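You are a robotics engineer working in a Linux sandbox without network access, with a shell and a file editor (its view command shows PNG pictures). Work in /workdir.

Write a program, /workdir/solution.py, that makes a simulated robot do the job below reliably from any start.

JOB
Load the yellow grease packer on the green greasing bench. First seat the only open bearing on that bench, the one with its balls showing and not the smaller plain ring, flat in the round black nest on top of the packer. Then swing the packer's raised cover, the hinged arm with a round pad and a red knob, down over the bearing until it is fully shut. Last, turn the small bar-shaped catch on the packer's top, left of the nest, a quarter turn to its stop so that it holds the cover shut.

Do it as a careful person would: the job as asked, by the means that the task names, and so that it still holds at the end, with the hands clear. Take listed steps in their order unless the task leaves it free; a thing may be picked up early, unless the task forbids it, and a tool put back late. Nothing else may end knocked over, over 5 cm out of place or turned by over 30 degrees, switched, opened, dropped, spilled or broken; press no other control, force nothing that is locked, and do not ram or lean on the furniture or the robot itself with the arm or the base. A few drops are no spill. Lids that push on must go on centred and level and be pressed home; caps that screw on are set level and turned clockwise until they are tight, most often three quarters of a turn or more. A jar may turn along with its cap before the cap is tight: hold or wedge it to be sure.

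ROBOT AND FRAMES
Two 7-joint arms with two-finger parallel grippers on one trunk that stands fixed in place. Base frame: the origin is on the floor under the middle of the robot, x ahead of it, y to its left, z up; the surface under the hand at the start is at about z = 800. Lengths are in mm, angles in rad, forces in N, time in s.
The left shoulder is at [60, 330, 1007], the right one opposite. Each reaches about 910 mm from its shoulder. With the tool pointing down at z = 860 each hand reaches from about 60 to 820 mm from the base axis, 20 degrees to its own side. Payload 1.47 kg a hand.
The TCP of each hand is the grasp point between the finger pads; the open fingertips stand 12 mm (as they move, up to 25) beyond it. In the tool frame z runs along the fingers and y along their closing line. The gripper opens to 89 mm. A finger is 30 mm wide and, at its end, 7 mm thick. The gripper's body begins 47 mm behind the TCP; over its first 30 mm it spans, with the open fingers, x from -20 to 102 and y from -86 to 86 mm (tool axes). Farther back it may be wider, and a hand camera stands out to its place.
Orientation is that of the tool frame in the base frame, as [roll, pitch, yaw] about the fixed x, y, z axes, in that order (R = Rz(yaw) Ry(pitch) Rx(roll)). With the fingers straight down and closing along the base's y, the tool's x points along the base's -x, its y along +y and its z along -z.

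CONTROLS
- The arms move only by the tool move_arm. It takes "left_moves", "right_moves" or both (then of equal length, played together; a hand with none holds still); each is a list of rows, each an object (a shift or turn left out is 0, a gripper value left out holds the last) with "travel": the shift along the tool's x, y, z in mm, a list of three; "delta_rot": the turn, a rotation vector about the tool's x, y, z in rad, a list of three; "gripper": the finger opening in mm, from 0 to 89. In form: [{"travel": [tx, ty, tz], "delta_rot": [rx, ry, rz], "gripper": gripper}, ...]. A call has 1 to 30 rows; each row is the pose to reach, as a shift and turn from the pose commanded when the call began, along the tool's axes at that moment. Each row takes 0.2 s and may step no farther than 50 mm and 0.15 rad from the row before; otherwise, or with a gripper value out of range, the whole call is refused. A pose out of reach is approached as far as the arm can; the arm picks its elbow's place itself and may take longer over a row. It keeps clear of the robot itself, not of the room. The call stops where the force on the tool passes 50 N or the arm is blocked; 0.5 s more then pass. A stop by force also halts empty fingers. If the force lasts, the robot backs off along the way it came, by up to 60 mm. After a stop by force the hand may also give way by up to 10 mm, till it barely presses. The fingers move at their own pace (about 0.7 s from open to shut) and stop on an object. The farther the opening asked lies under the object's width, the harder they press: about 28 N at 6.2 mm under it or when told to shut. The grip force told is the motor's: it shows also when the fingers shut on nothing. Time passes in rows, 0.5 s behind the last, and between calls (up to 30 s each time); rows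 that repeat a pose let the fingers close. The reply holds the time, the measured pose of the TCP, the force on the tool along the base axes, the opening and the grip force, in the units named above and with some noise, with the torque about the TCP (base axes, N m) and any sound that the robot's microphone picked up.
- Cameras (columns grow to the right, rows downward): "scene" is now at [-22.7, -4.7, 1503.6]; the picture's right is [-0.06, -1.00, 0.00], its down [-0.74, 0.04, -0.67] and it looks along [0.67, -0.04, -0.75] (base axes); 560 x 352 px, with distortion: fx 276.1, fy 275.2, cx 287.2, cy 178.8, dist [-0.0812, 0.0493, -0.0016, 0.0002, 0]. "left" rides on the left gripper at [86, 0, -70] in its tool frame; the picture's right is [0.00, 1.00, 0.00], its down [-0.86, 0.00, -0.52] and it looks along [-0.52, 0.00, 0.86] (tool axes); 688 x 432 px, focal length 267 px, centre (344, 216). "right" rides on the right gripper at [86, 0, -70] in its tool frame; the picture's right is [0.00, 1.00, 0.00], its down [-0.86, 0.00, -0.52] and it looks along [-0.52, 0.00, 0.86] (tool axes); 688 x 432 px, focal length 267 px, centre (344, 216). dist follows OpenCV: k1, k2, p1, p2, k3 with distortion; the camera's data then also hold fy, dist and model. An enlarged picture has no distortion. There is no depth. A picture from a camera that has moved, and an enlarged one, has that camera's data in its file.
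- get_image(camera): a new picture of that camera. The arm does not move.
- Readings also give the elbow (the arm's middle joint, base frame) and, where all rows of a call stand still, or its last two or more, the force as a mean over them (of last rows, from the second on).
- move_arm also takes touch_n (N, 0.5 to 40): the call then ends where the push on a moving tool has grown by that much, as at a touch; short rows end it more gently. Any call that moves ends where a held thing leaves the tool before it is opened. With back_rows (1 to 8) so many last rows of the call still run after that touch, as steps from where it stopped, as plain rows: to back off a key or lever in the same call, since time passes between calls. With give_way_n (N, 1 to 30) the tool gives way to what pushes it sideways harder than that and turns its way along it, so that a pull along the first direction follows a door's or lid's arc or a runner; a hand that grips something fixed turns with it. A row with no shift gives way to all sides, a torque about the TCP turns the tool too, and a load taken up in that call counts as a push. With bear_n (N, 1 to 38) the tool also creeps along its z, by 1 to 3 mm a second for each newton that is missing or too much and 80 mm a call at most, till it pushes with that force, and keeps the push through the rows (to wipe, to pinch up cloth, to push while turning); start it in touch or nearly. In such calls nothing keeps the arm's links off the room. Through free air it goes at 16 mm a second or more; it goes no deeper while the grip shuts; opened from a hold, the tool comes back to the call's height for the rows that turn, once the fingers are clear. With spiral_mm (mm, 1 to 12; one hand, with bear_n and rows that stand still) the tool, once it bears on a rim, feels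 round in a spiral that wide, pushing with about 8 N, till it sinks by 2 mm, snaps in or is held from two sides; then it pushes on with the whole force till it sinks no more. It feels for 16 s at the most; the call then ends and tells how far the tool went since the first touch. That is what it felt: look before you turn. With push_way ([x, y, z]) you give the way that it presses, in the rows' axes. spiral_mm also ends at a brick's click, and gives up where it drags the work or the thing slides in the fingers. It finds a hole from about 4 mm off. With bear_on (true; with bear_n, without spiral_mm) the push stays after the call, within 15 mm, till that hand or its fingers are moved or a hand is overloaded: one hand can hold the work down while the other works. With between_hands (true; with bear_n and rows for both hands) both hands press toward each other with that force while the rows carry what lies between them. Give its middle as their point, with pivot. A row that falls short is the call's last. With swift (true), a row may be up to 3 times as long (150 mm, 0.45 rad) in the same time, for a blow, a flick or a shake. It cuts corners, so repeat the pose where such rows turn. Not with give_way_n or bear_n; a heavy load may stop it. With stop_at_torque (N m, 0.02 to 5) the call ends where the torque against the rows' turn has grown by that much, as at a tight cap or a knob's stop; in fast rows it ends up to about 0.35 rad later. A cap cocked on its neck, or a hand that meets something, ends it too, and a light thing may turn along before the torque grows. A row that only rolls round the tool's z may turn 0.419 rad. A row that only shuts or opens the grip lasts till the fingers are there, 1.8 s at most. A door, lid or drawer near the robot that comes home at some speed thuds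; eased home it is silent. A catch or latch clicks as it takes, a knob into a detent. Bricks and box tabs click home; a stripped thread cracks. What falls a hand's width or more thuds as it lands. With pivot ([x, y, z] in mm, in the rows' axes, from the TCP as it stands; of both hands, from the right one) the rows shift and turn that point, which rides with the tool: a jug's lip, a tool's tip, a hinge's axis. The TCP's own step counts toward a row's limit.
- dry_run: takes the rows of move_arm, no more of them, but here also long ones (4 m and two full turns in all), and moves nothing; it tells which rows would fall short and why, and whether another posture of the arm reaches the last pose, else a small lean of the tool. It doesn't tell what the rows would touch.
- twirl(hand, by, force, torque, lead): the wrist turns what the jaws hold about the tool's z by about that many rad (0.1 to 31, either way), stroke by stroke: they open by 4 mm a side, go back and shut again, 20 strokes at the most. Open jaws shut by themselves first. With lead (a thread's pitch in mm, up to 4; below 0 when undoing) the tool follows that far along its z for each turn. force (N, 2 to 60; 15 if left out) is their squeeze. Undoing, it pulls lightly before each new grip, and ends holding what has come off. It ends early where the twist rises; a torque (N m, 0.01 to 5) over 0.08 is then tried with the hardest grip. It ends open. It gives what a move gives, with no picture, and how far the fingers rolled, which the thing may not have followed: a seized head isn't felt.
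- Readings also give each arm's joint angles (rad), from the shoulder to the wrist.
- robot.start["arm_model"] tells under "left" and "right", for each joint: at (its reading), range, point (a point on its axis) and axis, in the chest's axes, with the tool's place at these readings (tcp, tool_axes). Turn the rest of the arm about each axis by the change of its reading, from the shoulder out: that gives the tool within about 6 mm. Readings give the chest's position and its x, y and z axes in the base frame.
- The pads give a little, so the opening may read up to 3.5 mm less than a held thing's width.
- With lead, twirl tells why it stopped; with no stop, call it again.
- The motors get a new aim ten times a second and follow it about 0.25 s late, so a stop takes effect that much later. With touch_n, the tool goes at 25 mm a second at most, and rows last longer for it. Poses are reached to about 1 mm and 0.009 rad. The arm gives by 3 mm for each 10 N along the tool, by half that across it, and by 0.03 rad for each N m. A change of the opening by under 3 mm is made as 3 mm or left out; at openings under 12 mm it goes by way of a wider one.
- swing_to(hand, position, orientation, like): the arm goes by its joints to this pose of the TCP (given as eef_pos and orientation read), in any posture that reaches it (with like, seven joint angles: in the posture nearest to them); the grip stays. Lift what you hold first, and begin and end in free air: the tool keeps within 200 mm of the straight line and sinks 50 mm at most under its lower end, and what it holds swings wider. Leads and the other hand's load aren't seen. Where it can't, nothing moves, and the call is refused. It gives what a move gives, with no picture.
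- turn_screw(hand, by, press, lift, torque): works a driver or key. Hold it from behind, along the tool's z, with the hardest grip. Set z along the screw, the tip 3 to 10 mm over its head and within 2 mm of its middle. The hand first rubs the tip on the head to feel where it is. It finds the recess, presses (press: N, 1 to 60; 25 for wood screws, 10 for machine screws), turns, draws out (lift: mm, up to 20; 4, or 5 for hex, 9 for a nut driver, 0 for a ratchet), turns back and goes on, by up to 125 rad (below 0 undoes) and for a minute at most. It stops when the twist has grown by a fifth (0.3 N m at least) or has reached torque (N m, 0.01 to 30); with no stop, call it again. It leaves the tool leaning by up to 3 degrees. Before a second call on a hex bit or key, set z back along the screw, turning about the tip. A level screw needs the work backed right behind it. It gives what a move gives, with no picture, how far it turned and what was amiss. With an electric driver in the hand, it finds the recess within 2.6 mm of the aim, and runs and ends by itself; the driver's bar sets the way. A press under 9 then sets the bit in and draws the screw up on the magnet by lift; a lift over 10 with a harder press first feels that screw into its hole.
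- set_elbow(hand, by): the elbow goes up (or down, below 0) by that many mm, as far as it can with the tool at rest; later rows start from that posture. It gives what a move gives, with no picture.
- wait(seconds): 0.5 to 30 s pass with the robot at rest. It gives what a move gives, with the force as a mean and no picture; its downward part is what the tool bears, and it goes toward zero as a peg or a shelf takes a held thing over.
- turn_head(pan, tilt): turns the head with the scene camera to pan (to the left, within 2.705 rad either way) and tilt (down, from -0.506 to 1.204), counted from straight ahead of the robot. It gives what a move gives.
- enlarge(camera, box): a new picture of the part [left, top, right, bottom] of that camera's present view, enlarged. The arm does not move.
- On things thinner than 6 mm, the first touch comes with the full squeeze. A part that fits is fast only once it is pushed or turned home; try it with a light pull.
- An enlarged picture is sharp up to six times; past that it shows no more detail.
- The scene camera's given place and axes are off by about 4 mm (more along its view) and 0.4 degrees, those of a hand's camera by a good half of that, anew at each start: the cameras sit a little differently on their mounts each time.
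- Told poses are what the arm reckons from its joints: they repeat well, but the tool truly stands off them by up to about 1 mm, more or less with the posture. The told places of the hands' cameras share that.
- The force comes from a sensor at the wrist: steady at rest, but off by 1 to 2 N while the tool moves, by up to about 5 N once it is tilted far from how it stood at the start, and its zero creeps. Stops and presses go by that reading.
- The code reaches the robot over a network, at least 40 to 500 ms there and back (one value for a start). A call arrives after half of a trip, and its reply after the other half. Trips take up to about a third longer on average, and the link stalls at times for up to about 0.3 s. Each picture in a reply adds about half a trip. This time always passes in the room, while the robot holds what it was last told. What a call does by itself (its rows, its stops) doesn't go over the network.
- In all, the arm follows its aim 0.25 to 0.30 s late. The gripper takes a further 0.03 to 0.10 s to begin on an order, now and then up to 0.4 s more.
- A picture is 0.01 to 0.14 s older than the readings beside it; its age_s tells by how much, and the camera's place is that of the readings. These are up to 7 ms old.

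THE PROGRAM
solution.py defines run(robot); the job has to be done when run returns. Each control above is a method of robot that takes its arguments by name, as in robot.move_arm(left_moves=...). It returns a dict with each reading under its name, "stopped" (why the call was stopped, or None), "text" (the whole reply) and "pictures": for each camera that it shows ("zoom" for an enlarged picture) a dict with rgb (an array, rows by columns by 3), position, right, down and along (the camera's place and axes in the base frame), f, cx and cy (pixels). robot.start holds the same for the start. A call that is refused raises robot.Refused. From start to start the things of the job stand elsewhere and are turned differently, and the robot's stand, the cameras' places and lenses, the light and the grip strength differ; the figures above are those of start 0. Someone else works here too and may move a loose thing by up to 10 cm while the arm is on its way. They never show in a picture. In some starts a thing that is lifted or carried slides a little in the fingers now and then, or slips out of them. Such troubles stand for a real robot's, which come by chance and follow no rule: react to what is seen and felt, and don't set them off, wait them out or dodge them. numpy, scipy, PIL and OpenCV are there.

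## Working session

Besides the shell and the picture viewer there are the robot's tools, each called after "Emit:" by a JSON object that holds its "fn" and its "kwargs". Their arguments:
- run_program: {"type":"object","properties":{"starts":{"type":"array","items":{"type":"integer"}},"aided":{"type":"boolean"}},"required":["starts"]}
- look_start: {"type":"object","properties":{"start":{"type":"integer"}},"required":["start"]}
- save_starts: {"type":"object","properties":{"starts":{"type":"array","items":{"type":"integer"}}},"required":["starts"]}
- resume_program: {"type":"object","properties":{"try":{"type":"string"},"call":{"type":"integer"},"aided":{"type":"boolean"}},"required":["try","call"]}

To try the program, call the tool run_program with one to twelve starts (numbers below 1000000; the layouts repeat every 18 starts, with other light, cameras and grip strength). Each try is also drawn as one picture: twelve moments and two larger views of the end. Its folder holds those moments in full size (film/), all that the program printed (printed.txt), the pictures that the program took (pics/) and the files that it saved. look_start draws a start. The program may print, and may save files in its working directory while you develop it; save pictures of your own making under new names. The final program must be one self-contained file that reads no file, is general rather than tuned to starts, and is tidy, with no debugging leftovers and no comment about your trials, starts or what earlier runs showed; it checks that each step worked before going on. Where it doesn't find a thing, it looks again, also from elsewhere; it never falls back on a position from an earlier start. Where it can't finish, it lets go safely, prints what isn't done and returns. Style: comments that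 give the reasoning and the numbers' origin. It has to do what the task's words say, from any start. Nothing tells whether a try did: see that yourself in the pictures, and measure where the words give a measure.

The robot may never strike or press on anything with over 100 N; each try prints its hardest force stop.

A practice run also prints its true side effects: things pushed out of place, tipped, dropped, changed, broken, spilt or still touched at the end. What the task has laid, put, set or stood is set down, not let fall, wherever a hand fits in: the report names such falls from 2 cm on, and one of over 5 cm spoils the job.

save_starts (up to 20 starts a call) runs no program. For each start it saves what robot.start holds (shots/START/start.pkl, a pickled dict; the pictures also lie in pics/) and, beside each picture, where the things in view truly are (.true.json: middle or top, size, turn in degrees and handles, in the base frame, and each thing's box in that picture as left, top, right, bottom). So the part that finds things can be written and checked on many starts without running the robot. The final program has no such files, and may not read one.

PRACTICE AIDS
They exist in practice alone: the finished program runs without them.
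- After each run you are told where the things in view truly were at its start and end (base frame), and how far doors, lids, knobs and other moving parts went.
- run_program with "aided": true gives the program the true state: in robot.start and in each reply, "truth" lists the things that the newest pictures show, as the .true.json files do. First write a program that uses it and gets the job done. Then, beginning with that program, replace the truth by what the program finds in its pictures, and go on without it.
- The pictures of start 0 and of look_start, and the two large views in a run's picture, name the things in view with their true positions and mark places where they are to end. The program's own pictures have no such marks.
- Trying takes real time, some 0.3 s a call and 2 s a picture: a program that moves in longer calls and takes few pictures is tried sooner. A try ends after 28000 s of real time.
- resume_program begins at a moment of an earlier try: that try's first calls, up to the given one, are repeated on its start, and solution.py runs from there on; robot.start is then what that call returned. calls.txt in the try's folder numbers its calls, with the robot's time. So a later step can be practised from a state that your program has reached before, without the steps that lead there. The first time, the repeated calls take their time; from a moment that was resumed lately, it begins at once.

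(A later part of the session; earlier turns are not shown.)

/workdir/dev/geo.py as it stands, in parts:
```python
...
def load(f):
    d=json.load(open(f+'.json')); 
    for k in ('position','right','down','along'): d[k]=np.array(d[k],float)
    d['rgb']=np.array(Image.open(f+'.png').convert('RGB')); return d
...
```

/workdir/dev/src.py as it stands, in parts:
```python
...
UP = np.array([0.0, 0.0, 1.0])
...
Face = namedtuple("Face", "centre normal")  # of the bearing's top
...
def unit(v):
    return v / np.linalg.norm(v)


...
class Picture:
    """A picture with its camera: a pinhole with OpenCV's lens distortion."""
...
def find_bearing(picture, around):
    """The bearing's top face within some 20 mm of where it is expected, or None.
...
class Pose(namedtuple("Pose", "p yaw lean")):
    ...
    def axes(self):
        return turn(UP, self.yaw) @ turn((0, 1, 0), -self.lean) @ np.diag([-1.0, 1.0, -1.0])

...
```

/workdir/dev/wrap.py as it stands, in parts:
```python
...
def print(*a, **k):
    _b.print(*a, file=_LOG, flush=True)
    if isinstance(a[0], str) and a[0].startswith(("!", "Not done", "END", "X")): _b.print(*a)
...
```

Emit:
{"fn": "run_program", "kwargs": {"starts": [30011,30012,30013,30015,30016,30017,30018,30019,30020,30021,30022,30023]}}

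```text
start 30011: the program ran to its end; ended at 124 s after 72 calls; force stops 0; side effects: none; picture: runs/040_start30011/film.png
truly, at the start (base frame, mm): open bearing middle [451.0, 377.0, 808.0], turned 178.0 degrees; grease packer nest top [615.0, -25.0, 868.0], turned -90.0 degrees; grease packer clamp middle [741.0, -25.0, 1009.0], turned to 95.0 degrees (shut 0.0, open 95.0); grease packer catch middle [571.0, 28.0, 922.0], turned to 90.0 degrees (shut 0.0, open 90.0); shrink freezer power switch middle [510.0, 240.0, 1000.0], turned to 90.0 degrees (shut 0.0, open 90.0); grease pump lever middle [640.0, -200.0, 1024.0], turned to -0.0 degrees (shut 0.0, open 50.0); shrink freezer door middle [527.0, 460.0, 990.0], turned to 0.0 degrees (shut 0.0, open 115.0); grease rag middle [360.0, -298.0, 801.0], its own corners [[270.0, -232.0, 801.0], [271.0, -233.0, 803.0], [466.0, -272.0, 802.0], [466.0, -269.0, 801.0]], 53% lying open; steel ball middle [670.0, -400.0, 1028.0], turned 90.0 degrees; steel ball middle [670.0, -400.0, 1014.0], turned 90.0 degrees
truly, at the end (base frame, mm): open bearing middle [615.0, -25.0, 876.0], turned 167.0 degrees; grease packer nest top [615.0, -25.0, 868.0], turned -90.0 degrees; grease packer clamp middle [617.0, -25.0, 902.0], turned to 0.2 degrees (shut 0.0, open 95.0); grease packer catch middle [580.0, 19.0, 922.0], turned to 0.0 degrees (shut 0.0, open 90.0); shrink freezer door middle [527.0, 460.0, 990.0], turned to 0.0 degrees (shut 0.0, open 115.0); shrink freezer power switch middle [510.0, 240.0, 1000.0], turned to 90.0 degrees (shut 0.0, open 90.0); inner ring middle [370.0, 312.0, 808.0], turned 78.0 degrees; grease rag middle [360.0, -298.0, 801.0], its own corners [[270.0, -232.0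, 801.0], [271.0, -233.0, 803.0], [466.0, -272.0, 802.0], [466.0, -269.0, 801.0]], 53% lying open; steel ball middle [670.0, -400.0, 1028.0], turned 90.0 degrees; steel ball middle [670.0, -400.0, 1014.0], turned 90.0 degrees; steel ball middle [670.0, -400.0, 1000.0], turned 90.0 degrees; steel ball middle [670.0, -400.0, 986.0], turned 90.0 degrees; ball dispenser plunger middle [629.0, -400.0, 918.0], slid to -0.0 (shut 0.0, open 23.0)
truly, parts that move: grease packer clamp turns from 0 (shut) to 95 (open) degrees: 95 at the start, 0.2 to 95 on the way, 0.2 at the end; grease packer catch turns from 0 (shut) to 90 (open) degrees: 90 at the start, -0 to 90 on the way, 0 at the end; shrink freezer power switch turns from 0 (shut) to 90 (open) degrees: 90 at the start, 90 to 90 on the way, 90 at the end; grease pump lever turns from 0 (shut) to 50 (open) degrees: -0 at the start, -0 to -0 on the way, -0 at the end; shrink freezer door turns from 0 (shut) to 115 (open) degrees: 0 at the start, 0 to 0 on the way, 0 at the end; inner ring turns from 0 (shut) to 360 (open) degrees: 0 at the start, 0 to 0 on the way, 0 at the end; ball dispenser plunger slides from 0 (shut) to 23 (open) mm: -0 at the start, -0 to -0 on the way, -0 at the end; inner ring turns from 0 (shut) to 360 (open) degrees: -0 at the start, -0 to -0 on the way, -0 at the end

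start 30012: the program ran to its end; ended at 144 s after 71 calls; force stops 0; side effects: none; picture: runs/040_start30012/film.png
truly, at the start (base frame, mm): open bearing middle [528.0, 228.0, 808.0], turned 16.0 degrees; grease packer nest top [665.0, -25.0, 868.0], turned -90.0 degrees; grease packer clamp middle [791.0, -25.0, 1009.0], turned to 95.0 degrees (shut 0.0, open 95.0); grease packer catch middle [621.0, 28.0, 922.0], turned to 90.0 degrees (shut 0.0, open 90.0); shrink freezer power switch middle [560.0, 240.0, 1000.0], turned to 90.0 degrees (shut 0.0, open 90.0); shrink freezer door middle [578.0, 460.0, 990.0], turned to 0.0 degrees (shut 0.0, open 115.0); inner ring middle [420.0, 277.0, 808.0], turned 78.0 degrees
truly, at the end (base frame, mm): open bearing middle [664.0, -24.0, 876.0], turned 13.0 degrees; grease packer nest top [665.0, -25.0, 868.0], turned -90.0 degrees; grease packer clamp middle [667.0, -25.0, 902.0], turned to 0.2 degrees (shut 0.0, open 95.0); grease packer catch middle [630.0, 19.0, 922.0], turned to 0.0 degrees (shut 0.0, open 90.0); shrink freezer door middle [578.0, 460.0, 990.0], turned to 0.0 degrees (shut 0.0, open 115.0); shrink freezer power switch middle [560.0, 240.0, 1000.0], turned to 90.0 degrees (shut 0.0, open 90.0); grease rag middle [410.0, -298.0, 801.0], its own corners [[320.0, -232.0, 801.0], [321.0, -233.0, 803.0], [516.0, -272.0, 802.0], [516.0, -269.0, 801.0]], 53% lying open; inner ring middle [420.0, 277.0, 808.0], turned 78.0 degrees
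truly, parts that move: grease packer clamp turns from 0 (shut) to 95 (open) degrees: 95 at the start, 0.2 to 95 on the way, 0.2 at the end; grease packer catch turns from 0 (shut) to 90 (open) degrees: 90 at the start, -0 to 90 on the way, 0 at the end; shrink freezer power switch turns from 0 (shut) to 90 (open) degrees: 90 at the start, 90 to 90 on the way, 90 at the end; shrink freezer door turns from 0 (shut) to 115 (open) degrees: 0 at the start, 0 to 0 on the way, 0 at the end; grease pump lever turns from 0 (shut) to 50 (open) degrees: -0 at the start, -0 to -0 on the way, -0 at the end; inner ring turns from 0 (shut) to 360 (open) degrees: 0 at the start, -0.7 to 0 on the way, -0.7 at the end; ball dispenser plunger slides from 0 (shut) to 23 (open) mm: -0 at the start, -0 to -0 on the way, -0 at the end; inner ring turns from 0 (shut) to 360 (open) degrees: 0 at the start, 0 to 0 on the way, 0 at the end

start 30013: the program ran to its end; ended at 192 s after 84 calls; force stops 0; side effects: none; picture: runs/040_start30013/film.png
truly, at the start (base frame, mm): open bearing middle [660.0, 143.0, 808.0], turned 155.0 degrees; grease packer nest top [615.0, -25.0, 868.0], turned -90.0 degrees; grease packer clamp middle [741.0, -25.0, 1009.0], turned to 95.0 degrees (shut 0.0, open 95.0); grease packer catch middle [571.0, 28.0, 922.0], turned to 90.0 degrees (shut 0.0, open 90.0); grease pump lever middle [640.0, -200.0, 1024.0], turned to -0.0 degrees (shut 0.0, open 50.0); shrink freezer power switch middle [510.0, 240.0, 1000.0], turned to 90.0 degrees (shut 0.0, open 90.0); steel ball middle [670.0, -400.0, 1028.0], turned 90.0 degrees
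truly, at the end (base frame, mm): open bearing middle [615.0, -25.0, 876.0], turned 131.0 degrees; grease packer nest top [615.0, -25.0, 868.0], turned -90.0 degrees; grease packer clamp middle [617.0, -25.0, 902.0], turned to 0.2 degrees (shut 0.0, open 95.0); grease packer catch middle [580.0, 19.0, 922.0], turned to -0.0 degrees (shut 0.0, open 90.0); shrink freezer door middle [528.0, 460.0, 990.0], turned to 0.0 degrees (shut 0.0, open 115.0); shrink freezer power switch middle [510.0, 240.0, 1000.0], turned to 90.0 degrees (shut 0.0, open 90.0); grease rag middle [360.0, -298.0, 801.0], its own corners [[270.0, -232.0, 801.0], [271.0, -233.0, 803.0], [466.0, -272.0, 802.0], [466.0, -269.0, 801.0]], 53% lying open; steel ball middle [670.0, -400.0, 1028.0], turned 90.0 degrees; steel ball middle [670.0, -400.0, 1014.0], turned 90.0 degrees; steel ball middle [670.0, -400.0, 1000.0], turned 90.0 degrees; steel ball middle [670.0, -400.0, 986.0], turned 90.0 degrees; ball dispenser plunger middle [629.0, -400.0, 918.0], slid to -0.0 (shut 0.0, open 23.0)
truly, parts that move: grease packer clamp turns from 0 (shut) to 95 (open) degrees: 95 at the start, 0.2 to 95 on the way, 0.2 at the end; grease packer catch turns from 0 (shut) to 90 (open) degrees: 90 at the start, -0 to 90 on the way, -0 at the end; grease pump lever turns from 0 (shut) to 50 (open) degrees: -0 at the start, -0 to -0 on the way, -0 at the end; shrink freezer power switch turns from 0 (shut) to 90 (open) degrees: 90 at the start, 90 to 90 on the way, 90 at the end; shrink freezer door turns from 0 (shut) to 115 (open) degrees: 0 at the start, 0 to 0 on the way, 0 at the end; ball dispenser plunger slides from 0 (shut) to 23 (open) mm: -0 at the start, -0 to -0 on the way, -0 at the end; inner ring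 turns from 0 (shut) to 360 (open) degrees: 0 at the start, 0 to 0 on the way, 0 at the end; inner ring turns from 0 (shut) to 360 (open) degrees: -11.9 at the start, -11.9 to -11.9 on the way, -11.9 at the end

start 30015: the program ran to its end; ended at 105 s after 58 calls; force stops 0; side effects: none; picture: runs/040_start30015/film.png
truly, at the start (base frame, mm): open bearing middle [363.0, -79.0, 808.0], turned 10.0 degrees; grease packer nest top [615.0, 25.0, 868.0], turned -90.0 degrees; grease packer clamp middle [741.0, 25.0, 1009.0], turned to 95.0 degrees (shut 0.0, open 95.0); grease packer catch middle [571.0, 78.0, 922.0], turned to 90.0 degrees (shut 0.0, open 90.0); shrink freezer power switch middle [510.0, 290.0, 1000.0], turned to 90.0 degrees (shut 0.0, open 90.0); grease pump lever middle [640.0, -150.0, 1024.0], turned to -0.0 degrees (shut 0.0, open 50.0); inner ring middle [363.0, -79.0, 808.0], turned to 0.0 degrees (shut 0.0, open 360.0); inner ring middle [370.0, 1.0, 808.0], turned 78.0 degrees
truly, at the end (base frame, mm): open bearing middle [615.0, 26.0, 876.0], turned 23.0 degrees; grease packer nest top [615.0, 25.0, 868.0], turned -90.0 degrees; grease packer clamp middle [617.0, 25.0, 902.0], turned to 0.2 degrees (shut 0.0, open 95.0); grease packer catch middle [580.0, 69.0, 922.0], turned to -0.0 degrees (shut 0.0, open 90.0); shrink freezer power switch middle [510.0, 290.0, 1000.0], turned to 90.0 degrees (shut 0.0, open 90.0); shrink freezer door middle [527.0, 510.0, 990.0], turned to 0.0 degrees (shut 0.0, open 115.0); grease rag middle [360.0, -248.0, 801.0], its own corners [[270.0, -182.0, 801.0], [271.0, -183.0, 803.0], [466.0, -222.0, 802.0], [466.0, -219.0, 801.0]], 53% lying open; steel ball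 middle [670.0, -350.0, 1028.0], turned 90.0 degrees; steel ball middle [670.0, -350.0, 1014.0], turned 90.0 degrees; steel ball middle [670.0, -350.0, 1000.0], turned 90.0 degrees; steel ball middle [670.0, -350.0, 986.0], turned 90.0 degrees; ball dispenser plunger middle [629.0, -350.0, 918.0], slid to -0.0 (shut 0.0, open 23.0)
truly, parts that move: grease packer clamp turns from 0 (shut) to 95 (open) degrees: 95 at the start, 0.2 to 95 on the way, 0.2 at the end; grease packer catch turns from 0 (shut) to 90 (open) degrees: 90 at the start, -0 to 90 on the way, -0 at the end; shrink freezer power switch turns from 0 (shut) to 90 (open) degrees: 90 at the start, 90 to 90 on the way, 90 at the end; grease pump lever turns from 0 (shut) to 50 (open) degrees: -0 at the start, -0 to -0 on the way, -0 at the end; inner ring turns from 0 (shut) to 360 (open) degrees: 0 at the start, 0 to 0 on the way, 0 at the end; shrink freezer door turns from 0 (shut) to 115 (open) degrees: 0 at the start, 0 to 0 on the way, 0 at the end; ball dispenser plunger slides from 0 (shut) to 23 (open) mm: -0 at the start, -0 to -0 on the way, -0 at the end; inner ring turns from 0 (shut) to 360 (open) degrees: 0.1 at the start, 0.1 to 0.1 on the way, 0.1 at the end

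start 30016: the program ran to its end; ended at 121 s after 58 calls; force stops 0; side effects: none; picture: runs/040_start30016/film.png
truly, at the start (base frame, mm): open bearing middle [247.0, -178.0, 808.0], turned 153.0 degrees; grease packer nest top [565.0, -25.0, 868.0], turned -90.0 degrees; grease packer clamp middle [691.0, -25.0, 1009.0], turned to 95.0 degrees (shut 0.0, open 95.0); grease packer catch middle [521.0, 28.0, 922.0], turned to 90.0 degrees (shut 0.0, open 90.0); shrink freezer power switch middle [460.0, 240.0, 1000.0], turned to 90.0 degrees (shut 0.0, open 90.0); grease pump lever middle [590.0, -200.0, 1024.0], turned to -0.0 degrees (shut 0.0, open 50.0)
truly, at the end (base frame, mm): open bearing middle [564.0, -24.0, 876.0], turned 149.0 degrees; grease packer nest top [565.0, -25.0, 868.0], turned -90.0 degrees; grease packer clamp middle [567.0, -25.0, 902.0], turned to 0.2 degrees (shut 0.0, open 95.0); grease packer catch middle [530.0, 19.0, 922.0], turned to 0.0 degrees (shut 0.0, open 90.0); shrink freezer door middle [478.0, 460.0, 990.0], turned to 0.0 degrees (shut 0.0, open 115.0); shrink freezer power switch middle [460.0, 240.0, 1000.0], turned to 90.0 degrees (shut 0.0, open 90.0); steel ball middle [620.0, -400.0, 1028.0], turned 90.0 degrees; steel ball middle [620.0, -400.0, 1014.0], turned 90.0 degrees; steel ball middle [620.0, -400.0, 1000.0], turned 90.0 degrees; steel ball middle [620.0, -400.0, 986.0], turned 90.0 degrees; grease rag middle [310.0, -298.0, 801.0], its own corners [[220.0, -232.0, 801.0], [221.0, -233.0, 803.0], [416.0, -272.0, 802.0], [416.0, -269.0, 801.0]], 53% lying open; ball dispenser plunger middle [579.0, -400.0, 918.0], slid to -0.0 (shut 0.0, open 23.0); steel ball middle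 [620.0, -400.0, 972.0], turned 90.0 degrees; steel ball middle [620.0, -400.0, 959.0], turned 90.0 degrees; grease pump lever middle [590.0, -200.0, 1024.0], turned to -0.0 degrees (shut 0.0, open 50.0); steel ball middle [620.0, -400.0, 945.0], turned 90.0 degrees
truly, parts that move: grease packer clamp turns from 0 (shut) to 95 (open) degrees: 95 at the start, 0.2 to 95 on the way, 0.2 at the end; grease packer catch turns from 0 (shut) to 90 (open) degrees: 90 at the start, -0 to 90 on the way, 0 at the end; shrink freezer power switch turns from 0 (shut) to 90 (open) degrees: 90 at the start, 90 to 90 on the way, 90 at the end; grease pump lever turns from 0 (shut) to 50 (open) degrees: -0 at the start, -0 to -0 on the way, -0 at the end; shrink freezer door turns from 0 (shut) to 115 (open) degrees: 0 at the start, 0 to 0 on the way, 0 at the end; ball dispenser plunger slides from 0 (shut) to 23 (open) mm: -0 at the start, -0 to -0 on the way, -0 at the end; inner ring turns from 0 (shut) to 360 (open) degrees: 0 at the start, 0 to 0 on the way, 0 at the end; inner ring turns from 0 (shut) to 360 (open) degrees: 0 at the start, 0 to 0 on the way, 0 at the end

start 30017: the program ran to its end; ended at 96 s after 57 calls; force stops 0; side effects: none; picture: runs/040_start30017/film.png
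truly, at the start (base frame, mm): open bearing middle [446.0, 18.0, 808.0], turned 82.0 degrees; grease packer nest top [615.0, 25.0, 868.0], turned -90.0 degrees; grease packer clamp middle [741.0, 25.0, 1009.0], turned to 95.0 degrees (shut 0.0, open 95.0); grease packer catch middle [571.0, 78.0, 922.0], turned to 90.0 degrees (shut 0.0, open 90.0); grease pump lever middle [640.0, -150.0, 1024.0], turned to -0.0 degrees (shut 0.0, open 50.0); shrink freezer power switch middle [510.0, 290.0, 1000.0], turned to 90.0 degrees (shut 0.0, open 90.0); steel ball middle [670.0, -350.0, 1028.0], turned 90.0 degrees; steel ball middle [670.0, -350.0, 1014.0], turned 90.0 degrees; grease rag middle [360.0, -248.0, 801.0], its own corners [[270.0, -182.0, 801.0], [271.0, -183.0, 803.0], [466.0, -222.0, 802.0], [466.0, -219.0, 801.0]], 53% lying open; steel ball middle [670.0, -350.0, 1000.0], turned 90.0 degrees; steel ball middle [670.0, -350.0, 986.0], turned 90.0 degrees; steel ball middle [670.0, -350.0, 972.0], turned 90.0 degrees; ball dispenser plunger middle [629.0, -350.0, 918.0], slid to -0.0 (shut 0.0, open 23.0); steel ball middle [670.0, -350.0, 959.0], turned 90.0 degrees
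truly, at the end (base frame, mm): open bearing middle [614.0, 26.0, 876.0], turned 78.0 degrees; grease packer nest top [615.0, 25.0, 868.0], turned -90.0 degrees; grease packer clamp middle [617.0, 25.0, 902.0], turned to 0.2 degrees (shut 0.0, open 95.0); grease packer catch middle [580.0, 69.0, 922.0], turned to 0.0 degrees (shut 0.0, open 90.0); shrink freezer power switch middle [510.0, 290.0, 1000.0], turned to 90.0 degrees (shut 0.0, open 90.0); shrink freezer door middle [527.0, 510.0, 990.0], turned to 0.0 degrees (shut 0.0, open 115.0); grease rag middle [360.0, -248.0, 801.0], its own corners [[270.0, -182.0, 801.0], [271.0, -183.0, 803.0], [466.0, -222.0, 802.0], [466.0, -219.0, 801.0]], 53% lying open; steel ball middle [670.0, -350.0, 1028.0], turned 90.0 degrees; steel ball middle [670.0, -350.0, 1014.0], turned 90.0 degrees; inner ring middle [325.0, 190.0, 808.0], turned 78.0 degrees; steel ball middle [670.0, -350.0, 1000.0], turned 90.0 degrees; steel ball middle [670.0, -350.0, 986.0], turned 90.0 degrees
truly, parts that move: grease packer clamp turns from 0 (shut) to 95 (open) degrees: 95 at the start, 0.2 to 95 on the way, 0.2 at the end; grease packer catch turns from 0 (shut) to 90 (open) degrees: 90 at the start, -0 to 90 on the way, 0 at the end; grease pump lever turns from 0 (shut) to 50 (open) degrees: -0 at the start, -0 to -0 on the way, -0 at the end; shrink freezer power switch turns from 0 (shut) to 90 (open) degrees: 90 at the start, 90 to 90 on the way, 90 at the end; ball dispenser plunger slides from 0 (shut) to 23 (open) mm: -0 at the start, -0 to -0 on the way, -0 at the end; shrink freezer door turns from 0 (shut) to 115 (open) degrees: 0 at the start, 0 to 0 on the way, 0 at the end; inner ring turns from 0 (shut) to 360 (open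) degrees: 0 at the start, 0 to 0 on the way, 0 at the end; inner ring turns from 0 (shut) to 360 (open) degrees: 0 at the start, 0 to 0 on the way, 0 at the end

start 30018: the program ran to its end; ended at 542 s after 289 calls; force stops 0; side effects: none; picture: runs/040_start30018/film.png
truly, at the start (base frame, mm): open bearing middle [448.0, 105.0, 808.0], turned 111.0 degrees; grease packer nest top [615.0, -25.0, 868.0], turned -90.0 degrees; grease packer clamp middle [741.0, -25.0, 1009.0], turned to 95.0 degrees (shut 0.0, open 95.0); grease packer catch middle [571.0, 28.0, 922.0], turned to 90.0 degrees (shut 0.0, open 90.0); shrink freezer power switch middle [510.0, 240.0, 1000.0], turned to 90.0 degrees (shut 0.0, open 90.0); grease pump lever middle [640.0, -200.0, 1024.0], turned to -0.0 degrees (shut 0.0, open 50.0); grease rag middle [360.0, -298.0, 801.0], its own corners [[270.0, -232.0, 801.0], [271.0, -233.0, 803.0], [466.0, -272.0, 802.0], [466.0, -269.0, 801.0]], 53% lying open; shrink freezer door middle [528.0, 460.0, 990.0], turned to 0.0 degrees (shut 0.0, open 115.0); steel ball middle [670.0, -400.0, 1028.0], turned 90.0 degrees; inner ring middle [370.0, 174.0, 808.0], turned 78.0 degrees; steel ball middle [670.0, -400.0, 1014.0], turned 90.0 degrees; steel ball middle [670.0, -400.0, 1000.0], turned 90.0 degrees
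truly, at the end (base frame, mm): open bearing middle [614.0, -25.0, 876.0], turned 95.0 degrees; grease packer nest top [615.0, -25.0, 868.0], turned -90.0 degrees; grease packer clamp middle [617.0, -25.0, 902.0], turned to 0.2 degrees (shut 0.0, open 95.0); grease packer catch middle [580.0, 19.0, 922.0], turned to -0.0 degrees (shut 0.0, open 90.0); shrink freezer door middle [528.0, 460.0, 990.0], turned to 0.0 degrees (shut 0.0, open 115.0); shrink freezer power switch middle [510.0, 240.0, 1000.0], turned to 90.0 degrees (shut 0.0, open 90.0); grease rag middle [360.0, -298.0, 801.0], its own corners [[270.0, -232.0, 801.0], [271.0, -233.0, 803.0], [466.0, -272.0, 802.0], [466.0, -269.0, 801.0]], 53% lying open; steel ball middle [670.0, -400.0, 1028.0], turned 90.0 degrees; steel ball middle [670.0, -400.0, 1014.0], turned 90.0 degrees; steel ball middle [670.0, -400.0, 1000.0], turned 90.0 degrees; steel ball middle [670.0, -400.0, 986.0], turned 90.0 degrees; ball dispenser plunger middle [629.0, -400.0, 918.0], slid to -0.0 (shut 0.0, open 23.0)
truly, parts that move: grease packer clamp turns from 0 (shut) to 95 (open) degrees: 95 at the start, 0.2 to 95 on the way, 0.2 at the end; grease packer catch turns from 0 (shut) to 90 (open) degrees: 90 at the start, -0 to 90 on the way, -0 at the end; shrink freezer power switch turns from 0 (shut) to 90 (open) degrees: 90 at the start, 90 to 90 on the way, 90 at the end; grease pump lever turns from 0 (shut) to 50 (open) degrees: -0 at the start, -0 to -0 on the way, -0 at the end; shrink freezer door turns from 0 (shut) to 115 (open) degrees: 0 at the start, 0 to 0 on the way, 0 at the end; ball dispenser plunger slides from 0 (shut) to 23 (open) mm: -0 at the start, -0 to -0 on the way, -0 at the end; inner ring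 turns from 0 (shut) to 360 (open) degrees: 0 at the start, 0 to 0 on the way, 0 at the end; ball dispenser reset button slides from 0 (shut) to 4 (open) mm: -0 at the start, -0 to -0 on the way, -0 at the end
While seating the bearing, the bearing slipped out of the fingers; beginning that step again.
While seating the bearing, the bearing slipped out of the fingers; beginning that step again.
While seating the bearing, the bearing slipped out of the fingers; beginning that step again.

start 30019: the program ran to its end; ended at 105 s after 58 calls; force stops 0; side effects: none; picture: runs/040_start30019/film.png
truly, at the start (base frame, mm): open bearing middle [313.0, -74.0, 808.0], turned 162.0 degrees; grease packer nest top [615.0, -75.0, 868.0], turned -90.0 degrees; grease packer clamp middle [741.0, -75.0, 1009.0], turned to 95.0 degrees (shut 0.0, open 95.0); grease packer catch middle [571.0, -22.0, 922.0], turned to 90.0 degrees (shut 0.0, open 90.0); shrink freezer power switch middle [510.0, 190.0, 1000.0], turned to 90.0 degrees (shut 0.0, open 90.0); inner ring middle [287.0, 90.0, 808.0], turned 78.0 degrees
truly, at the end (base frame, mm): open bearing middle [615.0, -75.0, 876.0], turned 160.0 degrees; grease packer nest top [615.0, -75.0, 868.0], turned -90.0 degrees; grease packer clamp middle [617.0, -75.0, 902.0], turned to 0.2 degrees (shut 0.0, open 95.0); grease packer catch middle [580.0, -31.0, 922.0], turned to -0.0 degrees (shut 0.0, open 90.0); shrink freezer door middle [528.0, 410.0, 990.0], turned to 0.0 degrees (shut 0.0, open 115.0); shrink freezer power switch middle [510.0, 190.0, 1000.0], turned to 90.0 degrees (shut 0.0, open 90.0); grease rag middle [360.0, -348.0, 801.0], its own corners [[270.0, -282.0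, 801.0], [271.0, -283.0, 803.0], [466.0, -322.0, 802.0], [466.0, -319.0, 801.0]], 53% lying open; steel ball middle [670.0, -450.0, 1028.0], turned 90.0 degrees; steel ball middle [670.0, -450.0, 1014.0], turned 90.0 degrees; grease pump lever middle [640.0, -250.0, 1024.0], turned to -0.0 degrees (shut 0.0, open 50.0); steel ball middle [670.0, -450.0, 1000.0], turned 90.0 degrees; steel ball middle [670.0, -450.0, 986.0], turned 90.0 degrees; ball dispenser plunger middle [629.0, -450.0, 918.0], slid to -0.0 (shut 0.0, open 23.0)
truly, parts that move: grease packer clamp turns from 0 (shut) to 95 (open) degrees: 95 at the start, 0.2 to 95 on the way, 0.2 at the end; grease packer catch turns from 0 (shut) to 90 (open) degrees: 90 at the start, -0 to 90 on the way, -0 at the end; shrink freezer power switch turns from 0 (shut) to 90 (open) degrees: 90 at the start, 90 to 90 on the way, 90 at the end; shrink freezer door turns from 0 (shut) to 115 (open) degrees: 0 at the start, 0 to 0 on the way, 0 at the end; grease pump lever turns from 0 (shut) to 50 (open) degrees: -0 at the start, -0 to -0 on the way, -0 at the end; ball dispenser plunger slides from 0 (shut) to 23 (open) mm: -0 at the start, -0 to -0 on the way, -0 at the end; inner ring turns from 0 (shut) to 360 (open) degrees: -0 at the start, -0 to -0 on the way, -0 at the end; inner ring turns from 0 (shut) to 360 (open) degrees: -0 at the start, -0 to -0 on the way, -0 at the end

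start 30020: the program ran to its end; ended at 121 s after 58 calls; force stops 0; side effects: none; picture: runs/040_start30020/film.png
truly, at the start (base frame, mm): open bearing middle [296.0, -162.0, 808.0], turned -16.0 degrees; grease packer nest top [565.0, -25.0, 868.0], turned -90.0 degrees; grease packer clamp middle [691.0, -25.0, 1009.0], turned to 95.0 degrees (shut 0.0, open 95.0); grease packer catch middle [521.0, 28.0, 922.0], turned to 90.0 degrees (shut 0.0, open 90.0); shrink freezer power switch middle [460.0, 240.0, 1000.0], turned to 90.0 degrees (shut 0.0, open 90.0); grease pump lever middle [590.0, -200.0, 1024.0], turned to -0.0 degrees (shut 0.0, open 50.0)
truly, at the end (base frame, mm): open bearing middle [564.0, -25.0, 876.0], turned -13.0 degrees; grease packer nest top [565.0, -25.0, 868.0], turned -90.0 degrees; grease packer clamp middle [567.0, -25.0, 902.0], turned to 0.2 degrees (shut 0.0, open 95.0); grease packer catch middle [530.0, 19.0, 922.0], turned to 0.0 degrees (shut 0.0, open 90.0); shrink freezer door middle [478.0, 460.0, 990.0], turned to 0.0 degrees (shut 0.0, open 115.0); shrink freezer power switch middle [460.0, 240.0, 1000.0], turned to 90.0 degrees (shut 0.0, open 90.0); steel ball middle [620.0, -400.0, 1028.0], turned 90.0 degrees; steel ball middle [620.0, -400.0, 1014.0], turned 90.0 degrees; steel ball middle [620.0, -400.0, 1000.0], turned 90.0 degrees; steel ball middle [620.0, -400.0, 986.0], turned 90.0 degrees; grease rag middle [310.0, -298.0, 801.0], its own corners [[220.0, -232.0, 801.0], [221.0, -233.0, 803.0], [416.0, -272.0, 802.0], [416.0, -269.0, 801.0]], 53% lying open; ball dispenser plunger middle [579.0, -400.0, 918.0], slid to -0.0 (shut 0.0, open 23.0); steel ball middle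 [620.0, -400.0, 972.0], turned 90.0 degrees; steel ball middle [620.0, -400.0, 959.0], turned 90.0 degrees; grease pump lever middle [590.0, -200.0, 1024.0], turned to -0.0 degrees (shut 0.0, open 50.0); steel ball middle [620.0, -400.0, 945.0], turned 90.0 degrees
truly, parts that move: grease packer clamp turns from 0 (shut) to 95 (open) degrees: 95 at the start, 0.2 to 95 on the way, 0.2 at the end; grease packer catch turns from 0 (shut) to 90 (open) degrees: 90 at the start, -0 to 90 on the way, 0 at the end; shrink freezer power switch turns from 0 (shut) to 90 (open) degrees: 90 at the start, 90 to 90 on the way, 90 at the end; grease pump lever turns from 0 (shut) to 50 (open) degrees: -0 at the start, -0 to -0 on the way, -0 at the end; shrink freezer door turns from 0 (shut) to 115 (open) degrees: 0 at the start, 0 to 0 on the way, 0 at the end; ball dispenser plunger slides from 0 (shut) to 23 (open) mm: -0 at the start, -0 to -0 on the way, -0 at the end; inner ring turns from 0 (shut) to 360 (open) degrees: 0 at the start, 0 to 0 on the way, 0 at the end; inner ring turns from 0 (shut) to 360 (open) degrees: 0 at the start, 0 to 0 on the way, 0 at the end

start 30021: the program ran to its end; ended at 96 s after 57 calls; force stops 0; side effects: none; picture: runs/040_start30021/film.png
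truly, at the start (base frame, mm): open bearing middle [525.0, 50.0, 808.0], turned 164.0 degrees; grease packer nest top [665.0, 25.0, 868.0], turned -90.0 degrees; grease packer clamp middle [791.0, 25.0, 1009.0], turned to 95.0 degrees (shut 0.0, open 95.0); grease packer catch middle [621.0, 78.0, 922.0], turned to 90.0 degrees (shut 0.0, open 90.0); shrink freezer power switch middle [560.0, 290.0, 1000.0], turned to 90.0 degrees (shut 0.0, open 90.0)
truly, at the end (base frame, mm): open bearing middle [664.0, 25.0, 876.0], turned 167.0 degrees; grease packer nest top [665.0, 25.0, 868.0], turned -90.0 degrees; grease packer clamp middle [667.0, 25.0, 902.0], turned to 0.2 degrees (shut 0.0, open 95.0); grease packer catch middle [630.0, 69.0, 922.0], turned to -0.0 degrees (shut 0.0, open 90.0); shrink freezer power switch middle [560.0, 290.0, 1000.0], turned to 90.0 degrees (shut 0.0, open 90.0); shrink freezer door middle [577.0, 510.0, 990.0], turned to 0.0 degrees (shut 0.0, open 115.0); grease rag middle [410.0, -248.0, 801.0], its own corners [[320.0, -182.0, 801.0], [321.0, -183.0, 803.0], [516.0, -222.0, 802.0], [516.0, -219.0, 801.0]], 53% lying open
truly, parts that move: grease packer clamp turns from 0 (shut) to 95 (open) degrees: 95 at the start, 0.2 to 95 on the way, 0.2 at the end; grease packer catch turns from 0 (shut) to 90 (open) degrees: 90 at the start, -0 to 90 on the way, -0 at the end; shrink freezer power switch turns from 0 (shut) to 90 (open) degrees: 90 at the start, 90 to 90 on the way, 90 at the end; shrink freezer door turns from 0 (shut) to 115 (open) degrees: 0 at the start, 0 to 0 on the way, 0 at the end; grease pump lever turns from 0 (shut) to 50 (open) degrees: -0 at the start, -0 to -0 on the way, -0 at the end; inner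 ring turns from 0 (shut) to 360 (open) degrees: 0 at the start, 0 to 0 on the way, 0 at the end; ball dispenser plunger slides from 0 (shut) to 23 (open) mm: -0 at the start, -0 to -0 on the way, -0 at the end; inner ring turns from 0 (shut) to 360 (open) degrees: -0 at the start, -0 to -0 on the way, -0 at the end

start 30022: the program ran to its end; ended at 140 s after 73 calls; force stops 0; side effects: none; picture: runs/040_start30022/film.png
truly, at the start (base frame, mm): open bearing middle [409.0, 244.0, 808.0], turned 57.0 degrees; grease packer nest top [565.0, 25.0, 868.0], turned -90.0 degrees; grease packer clamp middle [691.0, 25.0, 1009.0], turned to 95.0 degrees (shut 0.0, open 95.0); grease packer catch middle [521.0, 78.0, 922.0], turned to 90.0 degrees (shut 0.0, open 90.0); grease pump lever middle [590.0, -150.0, 1024.0], turned to -0.0 degrees (shut 0.0, open 50.0); shrink freezer power switch middle [460.0, 290.0, 1000.0], turned to 90.0 degrees (shut 0.0, open 90.0); steel ball middle [620.0, -350.0, 1028.0], turned 90.0 degrees; steel ball middle [620.0, -350.0, 1014.0], turned 90.0 degrees; steel ball middle [620.0, -350.0, 1000.0], turned 90.0 degrees; steel ball middle [620.0, -350.0, 986.0], turned 90.0 degrees; steel ball middle [620.0, -350.0, 972.0], turned 90.0 degrees; steel ball middle [620.0, -350.0, 959.0], turned 90.0 degrees; ball dispenser plunger middle [579.0, -350.0, 918.0], slid to -0.0 (shut 0.0, open 23.0); steel ball middle [620.0, -350.0, 945.0], turned 90.0 degrees; shrink freezer door middle [477.0, 510.0, 990.0], turned to 0.0 degrees (shut 0.0, open 115.0); grease rag middle [310.0, -248.0, 801.0], its own corners [[220.0, -182.0, 801.0], [221.0, -183.0, 803.0], [416.0, -222.0, 802.0], [416.0, -219.0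, 801.0]], 53% lying open
truly, at the end (base frame, mm): open bearing middle [564.0, 25.0, 876.0], turned 65.0 degrees; grease packer nest top [565.0, 25.0, 868.0], turned -90.0 degrees; grease packer clamp middle [567.0, 25.0, 902.0], turned to 0.2 degrees (shut 0.0, open 95.0); grease packer catch middle [530.0, 69.0, 922.0], turned to -0.0 degrees (shut 0.0, open 90.0); shrink freezer power switch middle [460.0, 290.0, 1000.0], turned to 90.0 degrees (shut 0.0, open 90.0); shrink freezer door middle [477.0, 510.0, 990.0], turned to 0.0 degrees (shut 0.0, open 115.0); steel ball middle [620.0, -350.0, 1028.0], turned 90.0 degrees; steel ball middle [620.0, -350.0, 1014.0], turned 90.0 degrees; steel ball middle [620.0, -350.0, 1000.0], turned 90.0 degrees; steel ball middle [620.0, -350.0, 986.0], turned 90.0 degrees; inner ring middle [320.0, 254.0, 808.0], turned 78.0 degrees; ball dispenser plunger middle [579.0, -350.0, 918.0], slid to -0.0 (shut 0.0, open 23.0); steel ball middle [620.0, -350.0, 972.0], turned 90.0 degrees; grease rag middle [310.0, -248.0, 801.0], its own corners [[220.0, -182.0, 801.0], [221.0, -183.0, 803.0], [416.0, -222.0, 802.0], [416.0, -219.0, 801.0]], 53% lying open; steel ball middle [620.0, -350.0, 959.0], turned 90.0 degrees; steel ball middle [620.0, -350.0, 945.0], turned 90.0 degrees
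truly, parts that move: grease packer clamp turns from 0 (shut) to 95 (open) degrees: 95 at the start, 0.2 to 95 on the way, 0.2 at the end; grease packer catch turns from 0 (shut) to 90 (open) degrees: 90 at the start, -0 to 90 on the way, -0 at the end; grease pump lever turns from 0 (shut) to 50 (open) degrees: -0 at the start, -0 to -0 on the way, -0 at the end; shrink freezer power switch turns from 0 (shut) to 90 (open) degrees: 90 at the start, 90 to 90 on the way, 90 at the end; ball dispenser plunger slides from 0 (shut) to 23 (open) mm: -0 at the start, -0 to -0 on the way, -0 at the end; shrink freezer door turns from 0 (shut) to 115 (open) degrees: 0 at the start, 0 to 0 on the way, 0 at the end; inner ring turns from 0 (shut) to 360 (open) degrees: -0 at the start, -0 to -0 on the way, -0 at the end; ball dispenser reset button slides from 0 (shut) to 4 (open) mm: -0 at the start, -0 to -0 on the way, -0 at the end

start 30023: the program ran to its end; ended at 106 s after 57 calls; force stops 0; side effects: none; picture: runs/040_start30023/film.png
truly, at the start (base frame, mm): open bearing middle [468.0, 4.0, 808.0], turned 62.0 degrees; grease packer nest top [615.0, -25.0, 868.0], turned -90.0 degrees; grease packer clamp middle [741.0, -25.0, 1009.0], turned to 95.0 degrees (shut 0.0, open 95.0); grease packer catch middle [571.0, 28.0, 922.0], turned to 90.0 degrees (shut 0.0, open 90.0); shrink freezer power switch middle [510.0, 240.0, 1000.0], turned to 90.0 degrees (shut 0.0, open 90.0)
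truly, at the end (base frame, mm): open bearing middle [614.0, -25.0, 876.0], turned 66.0 degrees; grease packer nest top [615.0, -25.0, 868.0], turned -90.0 degrees; grease packer clamp middle [617.0, -25.0, 902.0], turned to 0.2 degrees (shut 0.0, open 95.0); grease packer catch middle [580.0, 19.0, 922.0], turned to -0.0 degrees (shut 0.0, open 90.0); shrink freezer door middle [527.0, 460.0, 990.0], turned to 0.0 degrees (shut 0.0, open 115.0); shrink freezer power switch middle [510.0, 240.0, 1000.0], turned to 90.0 degrees (shut 0.0, open 90.0); grease rag middle [360.0, -298.0, 801.0], its own corners [[270.0, -232.0, 801.0], [271.0, -233.0, 803.0], [466.0, -272.0, 802.0], [466.0, -269.0, 801.0]], 53% lying open; steel ball middle [670.0, -400.0, 1028.0], turned 90.0 degrees; steel ball middle [670.0, -400.0, 1014.0], turned 90.0 degrees; steel ball middle [670.0, -400.0, 1000.0], turned 90.0 degrees; steel ball middle [670.0, -400.0, 986.0], turned 90.0 degrees; ball dispenser plunger middle [629.0, -400.0, 918.0], slid to -0.0 (shut 0.0, open 23.0)
truly, parts that move: grease packer clamp turns from 0 (shut) to 95 (open) degrees: 95 at the start, 0.2 to 95 on the way, 0.2 at the end; grease packer catch turns from 0 (shut) to 90 (open) degrees: 90 at the start, -0 to 90 on the way, -0 at the end; shrink freezer power switch turns from 0 (shut) to 90 (open) degrees: 90 at the start, 90 to 90 on the way, 90 at the end; shrink freezer door turns from 0 (shut) to 115 (open) degrees: 0 at the start, 0 to 0 on the way, 0 at the end; ball dispenser plunger slides from 0 (shut) to 23 (open) mm: -0 at the start, -0 to -0 on the way, -0 at the end; grease pump lever turns from 0 (shut) to 50 (open) degrees: -0 at the start, -0 to -0 on the way, -0 at the end; inner ring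 turns from 0 (shut) to 360 (open) degrees: -0 at the start, -0 to -0 on the way, -0 at the end; ball dispenser reset button slides from 0 (shut) to 4 (open) mm: -0 at the start, -0 to -0 on the way, -0 at the end
```

```bash
cd /workdir && cat > dev/replay.py <<'EOF'
import sys,glob,json,numpy as np
from PIL import Image
exec(open('/workdir/dev/src.py').read())
np.set_printoptions(suppress=True,precision=1,linewidth=200)
d=sys.argv[1]; nest=np.array(eval(sys.argv[2]),float)
for f in sorted(glob.glob(d+'/pics/*_zoom.json')):
    j=json.load(open(f)); j['rgb']=np.array(Image.open(f[:-4]+'png').convert('RGB')); p=Picture(j)
    ray=unit(p.axes[2]+p.axes[0]*(344-j['cx'])/j['f']+p.axes[1]*(216-j['cy'])/j['f'])
    name=f.split('/')[-1][:3]
    if p.eye[2]>1300: print(name,'head'); continue
    face=None
    for dist in (124,150,198):
        face=find_bearing(p,Face(p.eye+dist*ray,UP))
        if face: break
    print(name,'eye',p.eye-nest,'-> none' if face is None else ('-> %s n %s d %.0f'%(face.centre-nest,face.normal[:2].round(2).tolist(),np.linalg.norm(face.centre-p.eye))))
EOF
python3 dev/replay.py runs/040_start30018 "(615,-25,876)"
```

```text
008 head
013 eye [-87.3  20.3 128.2] -> none
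017 eye [-254.2  142.   113.1] -> [-170.3  131.4  -53.1] n [-0.01, 0.0] d 186
019 eye [-256.3  144.9   54.1] -> [-170.7  131.2  -52.3] n [-0.01, -0.0] d 137
028 eye [-89.   21.2 123.9] -> [-3.5  2.6 47.3] n [-0.02, -0.0] d 116
029 eye [-89.   21.1 123.9] -> [-3.4  2.5 47.2] n [-0.02, -0.0] d 116
039 eye [-320.    16.   113.7] -> [-235.1    3.   -53. ] n [-0.01, -0.0] d 188
041 eye [-321.    15.9   53.1] -> [-235.2    2.4  -52.3] n [-0.01, -0.0] d 137
050 eye [-87.4  20.6 125.6] -> [-2.5  1.8 48.5] n [-0.02, -0.01] d 116
051 eye [-87.4  20.5 125.7] -> [-2.5  1.7 48.6] n [-0.02, -0.01] d 116
063 head
067 eye [-320.2   10.6  114. ] -> [-234.2    1.7  -53.1] n [-0.01, -0.0] d 188
069 eye [-319.7   15.8   53.4] -> [-234.3    1.3  -52.7] n [-0.01, -0.0] d 137
078 eye [-87.9  20.4 125.5] -> [-2.6  1.4 49. ] n [-0.03, 0.0] d 116
079 eye [-87.9  20.3 125.6] -> [-2.5  1.3 49.1] n [-0.03, 0.0] d 116
088 eye [-319.2   16.1  114.3] -> [-235.5    2.4  -53.3] n [-0.01, -0.0] d 188
090 eye [-321.1   15.6   53.3] -> [-235.6    1.9  -52.7] n [-0.01, -0.0] d 137
099 eye [-88.1  21.2 123.4] -> [-3.6  2.6 46.4] n [-0.02, -0.0] d 116
100 eye [-88.1  21.1 123.4] -> [-3.7  2.5 46.5] n [-0.02, -0.0] d 116
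109 eye [-317.7   15.3  114.1] -> [-234.     2.7  -53.2] n [-0.01, 0.0] d 187
111 eye [-318.7   16.8   53.4] -> [-233.9    2.7  -52.7] n [-0.01, -0.0] d 137
119 eye [-89.4  20.8 124.3] -> [-3.9  2.  47.3] n [-0.03, 0.0] d 117
120 eye [-89.4  20.8 124.3] -> [-4.   2.  47.4] n [-0.03, 0.0] d 116
128 eye [-318.6   15.7  114.4] -> [-234.3    3.   -53.2] n [-0.01, -0.0] d 188
131 eye [-319.9   16.4   53.2] -> [-234.7    2.8  -52.9] n [-0.01, -0.0] d 137
139 eye [-88.3  20.4 123.6] -> [-3.5  1.6 47.3] n [-0.01, -0.0] d 116
140 eye [-88.4  20.4 123.5] -> [-3.6  1.6 47.2] n [-0.01, -0.0] d 116
148 eye [-319.2   15.5  114.5] -> [-235.5    3.3  -52.9] n [-0.01, -0.0] d 188
150 eye [-320.9   16.9   53.4] -> [-235.5    3.   -52.7] n [-0.01, 0.0] d 137
158 eye [-87.7  20.2 124.3] -> none
159 eye [-87.8  20.2 124.3] -> [-3.   1.  47.8] n [-0.02, -0.01] d 116
168 head
171 eye [-325.6    8.4  113.4] -> [-239.2   -3.2  -53. ] n [-0.01, 0.0] d 188
173 eye [-324.5    9.8   53.8] -> [-239.5   -3.1  -52.7] n [-0.01, -0.0] d 137
181 eye [-88.   21.2 125.4] -> [-2.8  2.1 48.3] n [-0.02, -0.0] d 116
182 eye [-88.   21.1 125.3] -> [-2.8  2.  48.2] n [-0.02, -0.01] d 116
190 eye [-319.5   14.2  114.1] -> [-234.9    1.4  -53.2] n [-0.01, 0.0] d 188
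192 eye [-320.3   14.2   53.4] -> [-234.9    1.   -52.7] n [-0.01, -0.0] d 137
200 eye [-87.8  20.4 124.2] -> [-1.   1.5 45.1] n [-0.04, 0.0] d 119
201 eye [-87.7  20.7 124.4] -> [-3.   1.9 47.4] n [-0.02, -0.01] d 116
209 eye [-318.8   16.7  114.3] -> [-235.5    2.3  -53. ] n [-0.01, -0.0] d 187
211 eye [-320.6   16.5   53.7] -> [-235.3    2.6  -52.6] n [-0.01, -0.0] d 137
219 eye [-87.3  20.4 124.3] -> [-3.1  1.3 47.2] n [-0.02, 0.01] d 116
220 eye [-87.4  20.4 124.2] -> [-3.2  1.3 47. ] n [-0.02, 0.0] d 116
228 eye [-319.6   16.7  113.8] -> [-235.1    3.7  -52.9] n [-0.01, -0.0] d 187
230 eye [-320.3   17.2   54.1] -> [-234.9    3.8  -52.7] n [-0.01, -0.0] d 137
238 eye [-88.7  20.8 124.2] -> [-2.4  1.5 47.5] n [-0.02, 0.0] d 117
239 eye [-88.7  20.8 124.1] -> [-2.8  1.7 47.7] n [-0.02, 0.0] d 117
246 eye [-318.7   15.6  112.8] -> [-234.9    2.5  -53. ] n [-0.01, 0.0] d 186
248 eye [-320.2   16.1   53. ] -> [-234.8    2.4  -52.8] n [-0.01, -0.0] d 137
256 eye [-88.5  20.2 124.9] -> [-4.2  1.2 48.2] n [-0.03, 0.0] d 116
257 eye [-88.5  20.1 124.8] -> [-4.3  1.2 48.2] n [-0.02, 0.0] d 115
265 head
268 eye [-361.4   12.   113.9] -> [-275.2    3.   -53.1] n [-0.01, -0.0] d 188
270 eye [-360.7   16.4   53.5] -> [-275.8    2.9  -52.5] n [-0.01, -0.0] d 136
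277 eye [-88.6  20.6 125. ] -> [-3.8  1.8 48.8] n [-0.02, -0.0] d 116
278 eye [-88.6  20.6 124.8] -> [-3.8  1.8 48.6] n [-0.02, 0.0] d 116
286 eye [-318.7   17.4  113.2] -> [-234.4    3.8  -52.8] n [-0.01, -0.0] d 187
288 eye [-320.    17.5   53.5] -> [-234.3    3.7  -52.8] n [-0.01, -0.0] d 137
296 eye [-88.5  20.  124.6] -> [-3.4  1.2 41.8] n [-0.02, -0.0] d 120
303 eye [-87.   19.8  98.6] -> [-2.9  1.3 14.6] n [-0.03, 0.01] d 120
306 eye [-88.6  20.5 126.8] -> [-4.2  1.5 16. ] n [-0.02, 0.0] d 141
```

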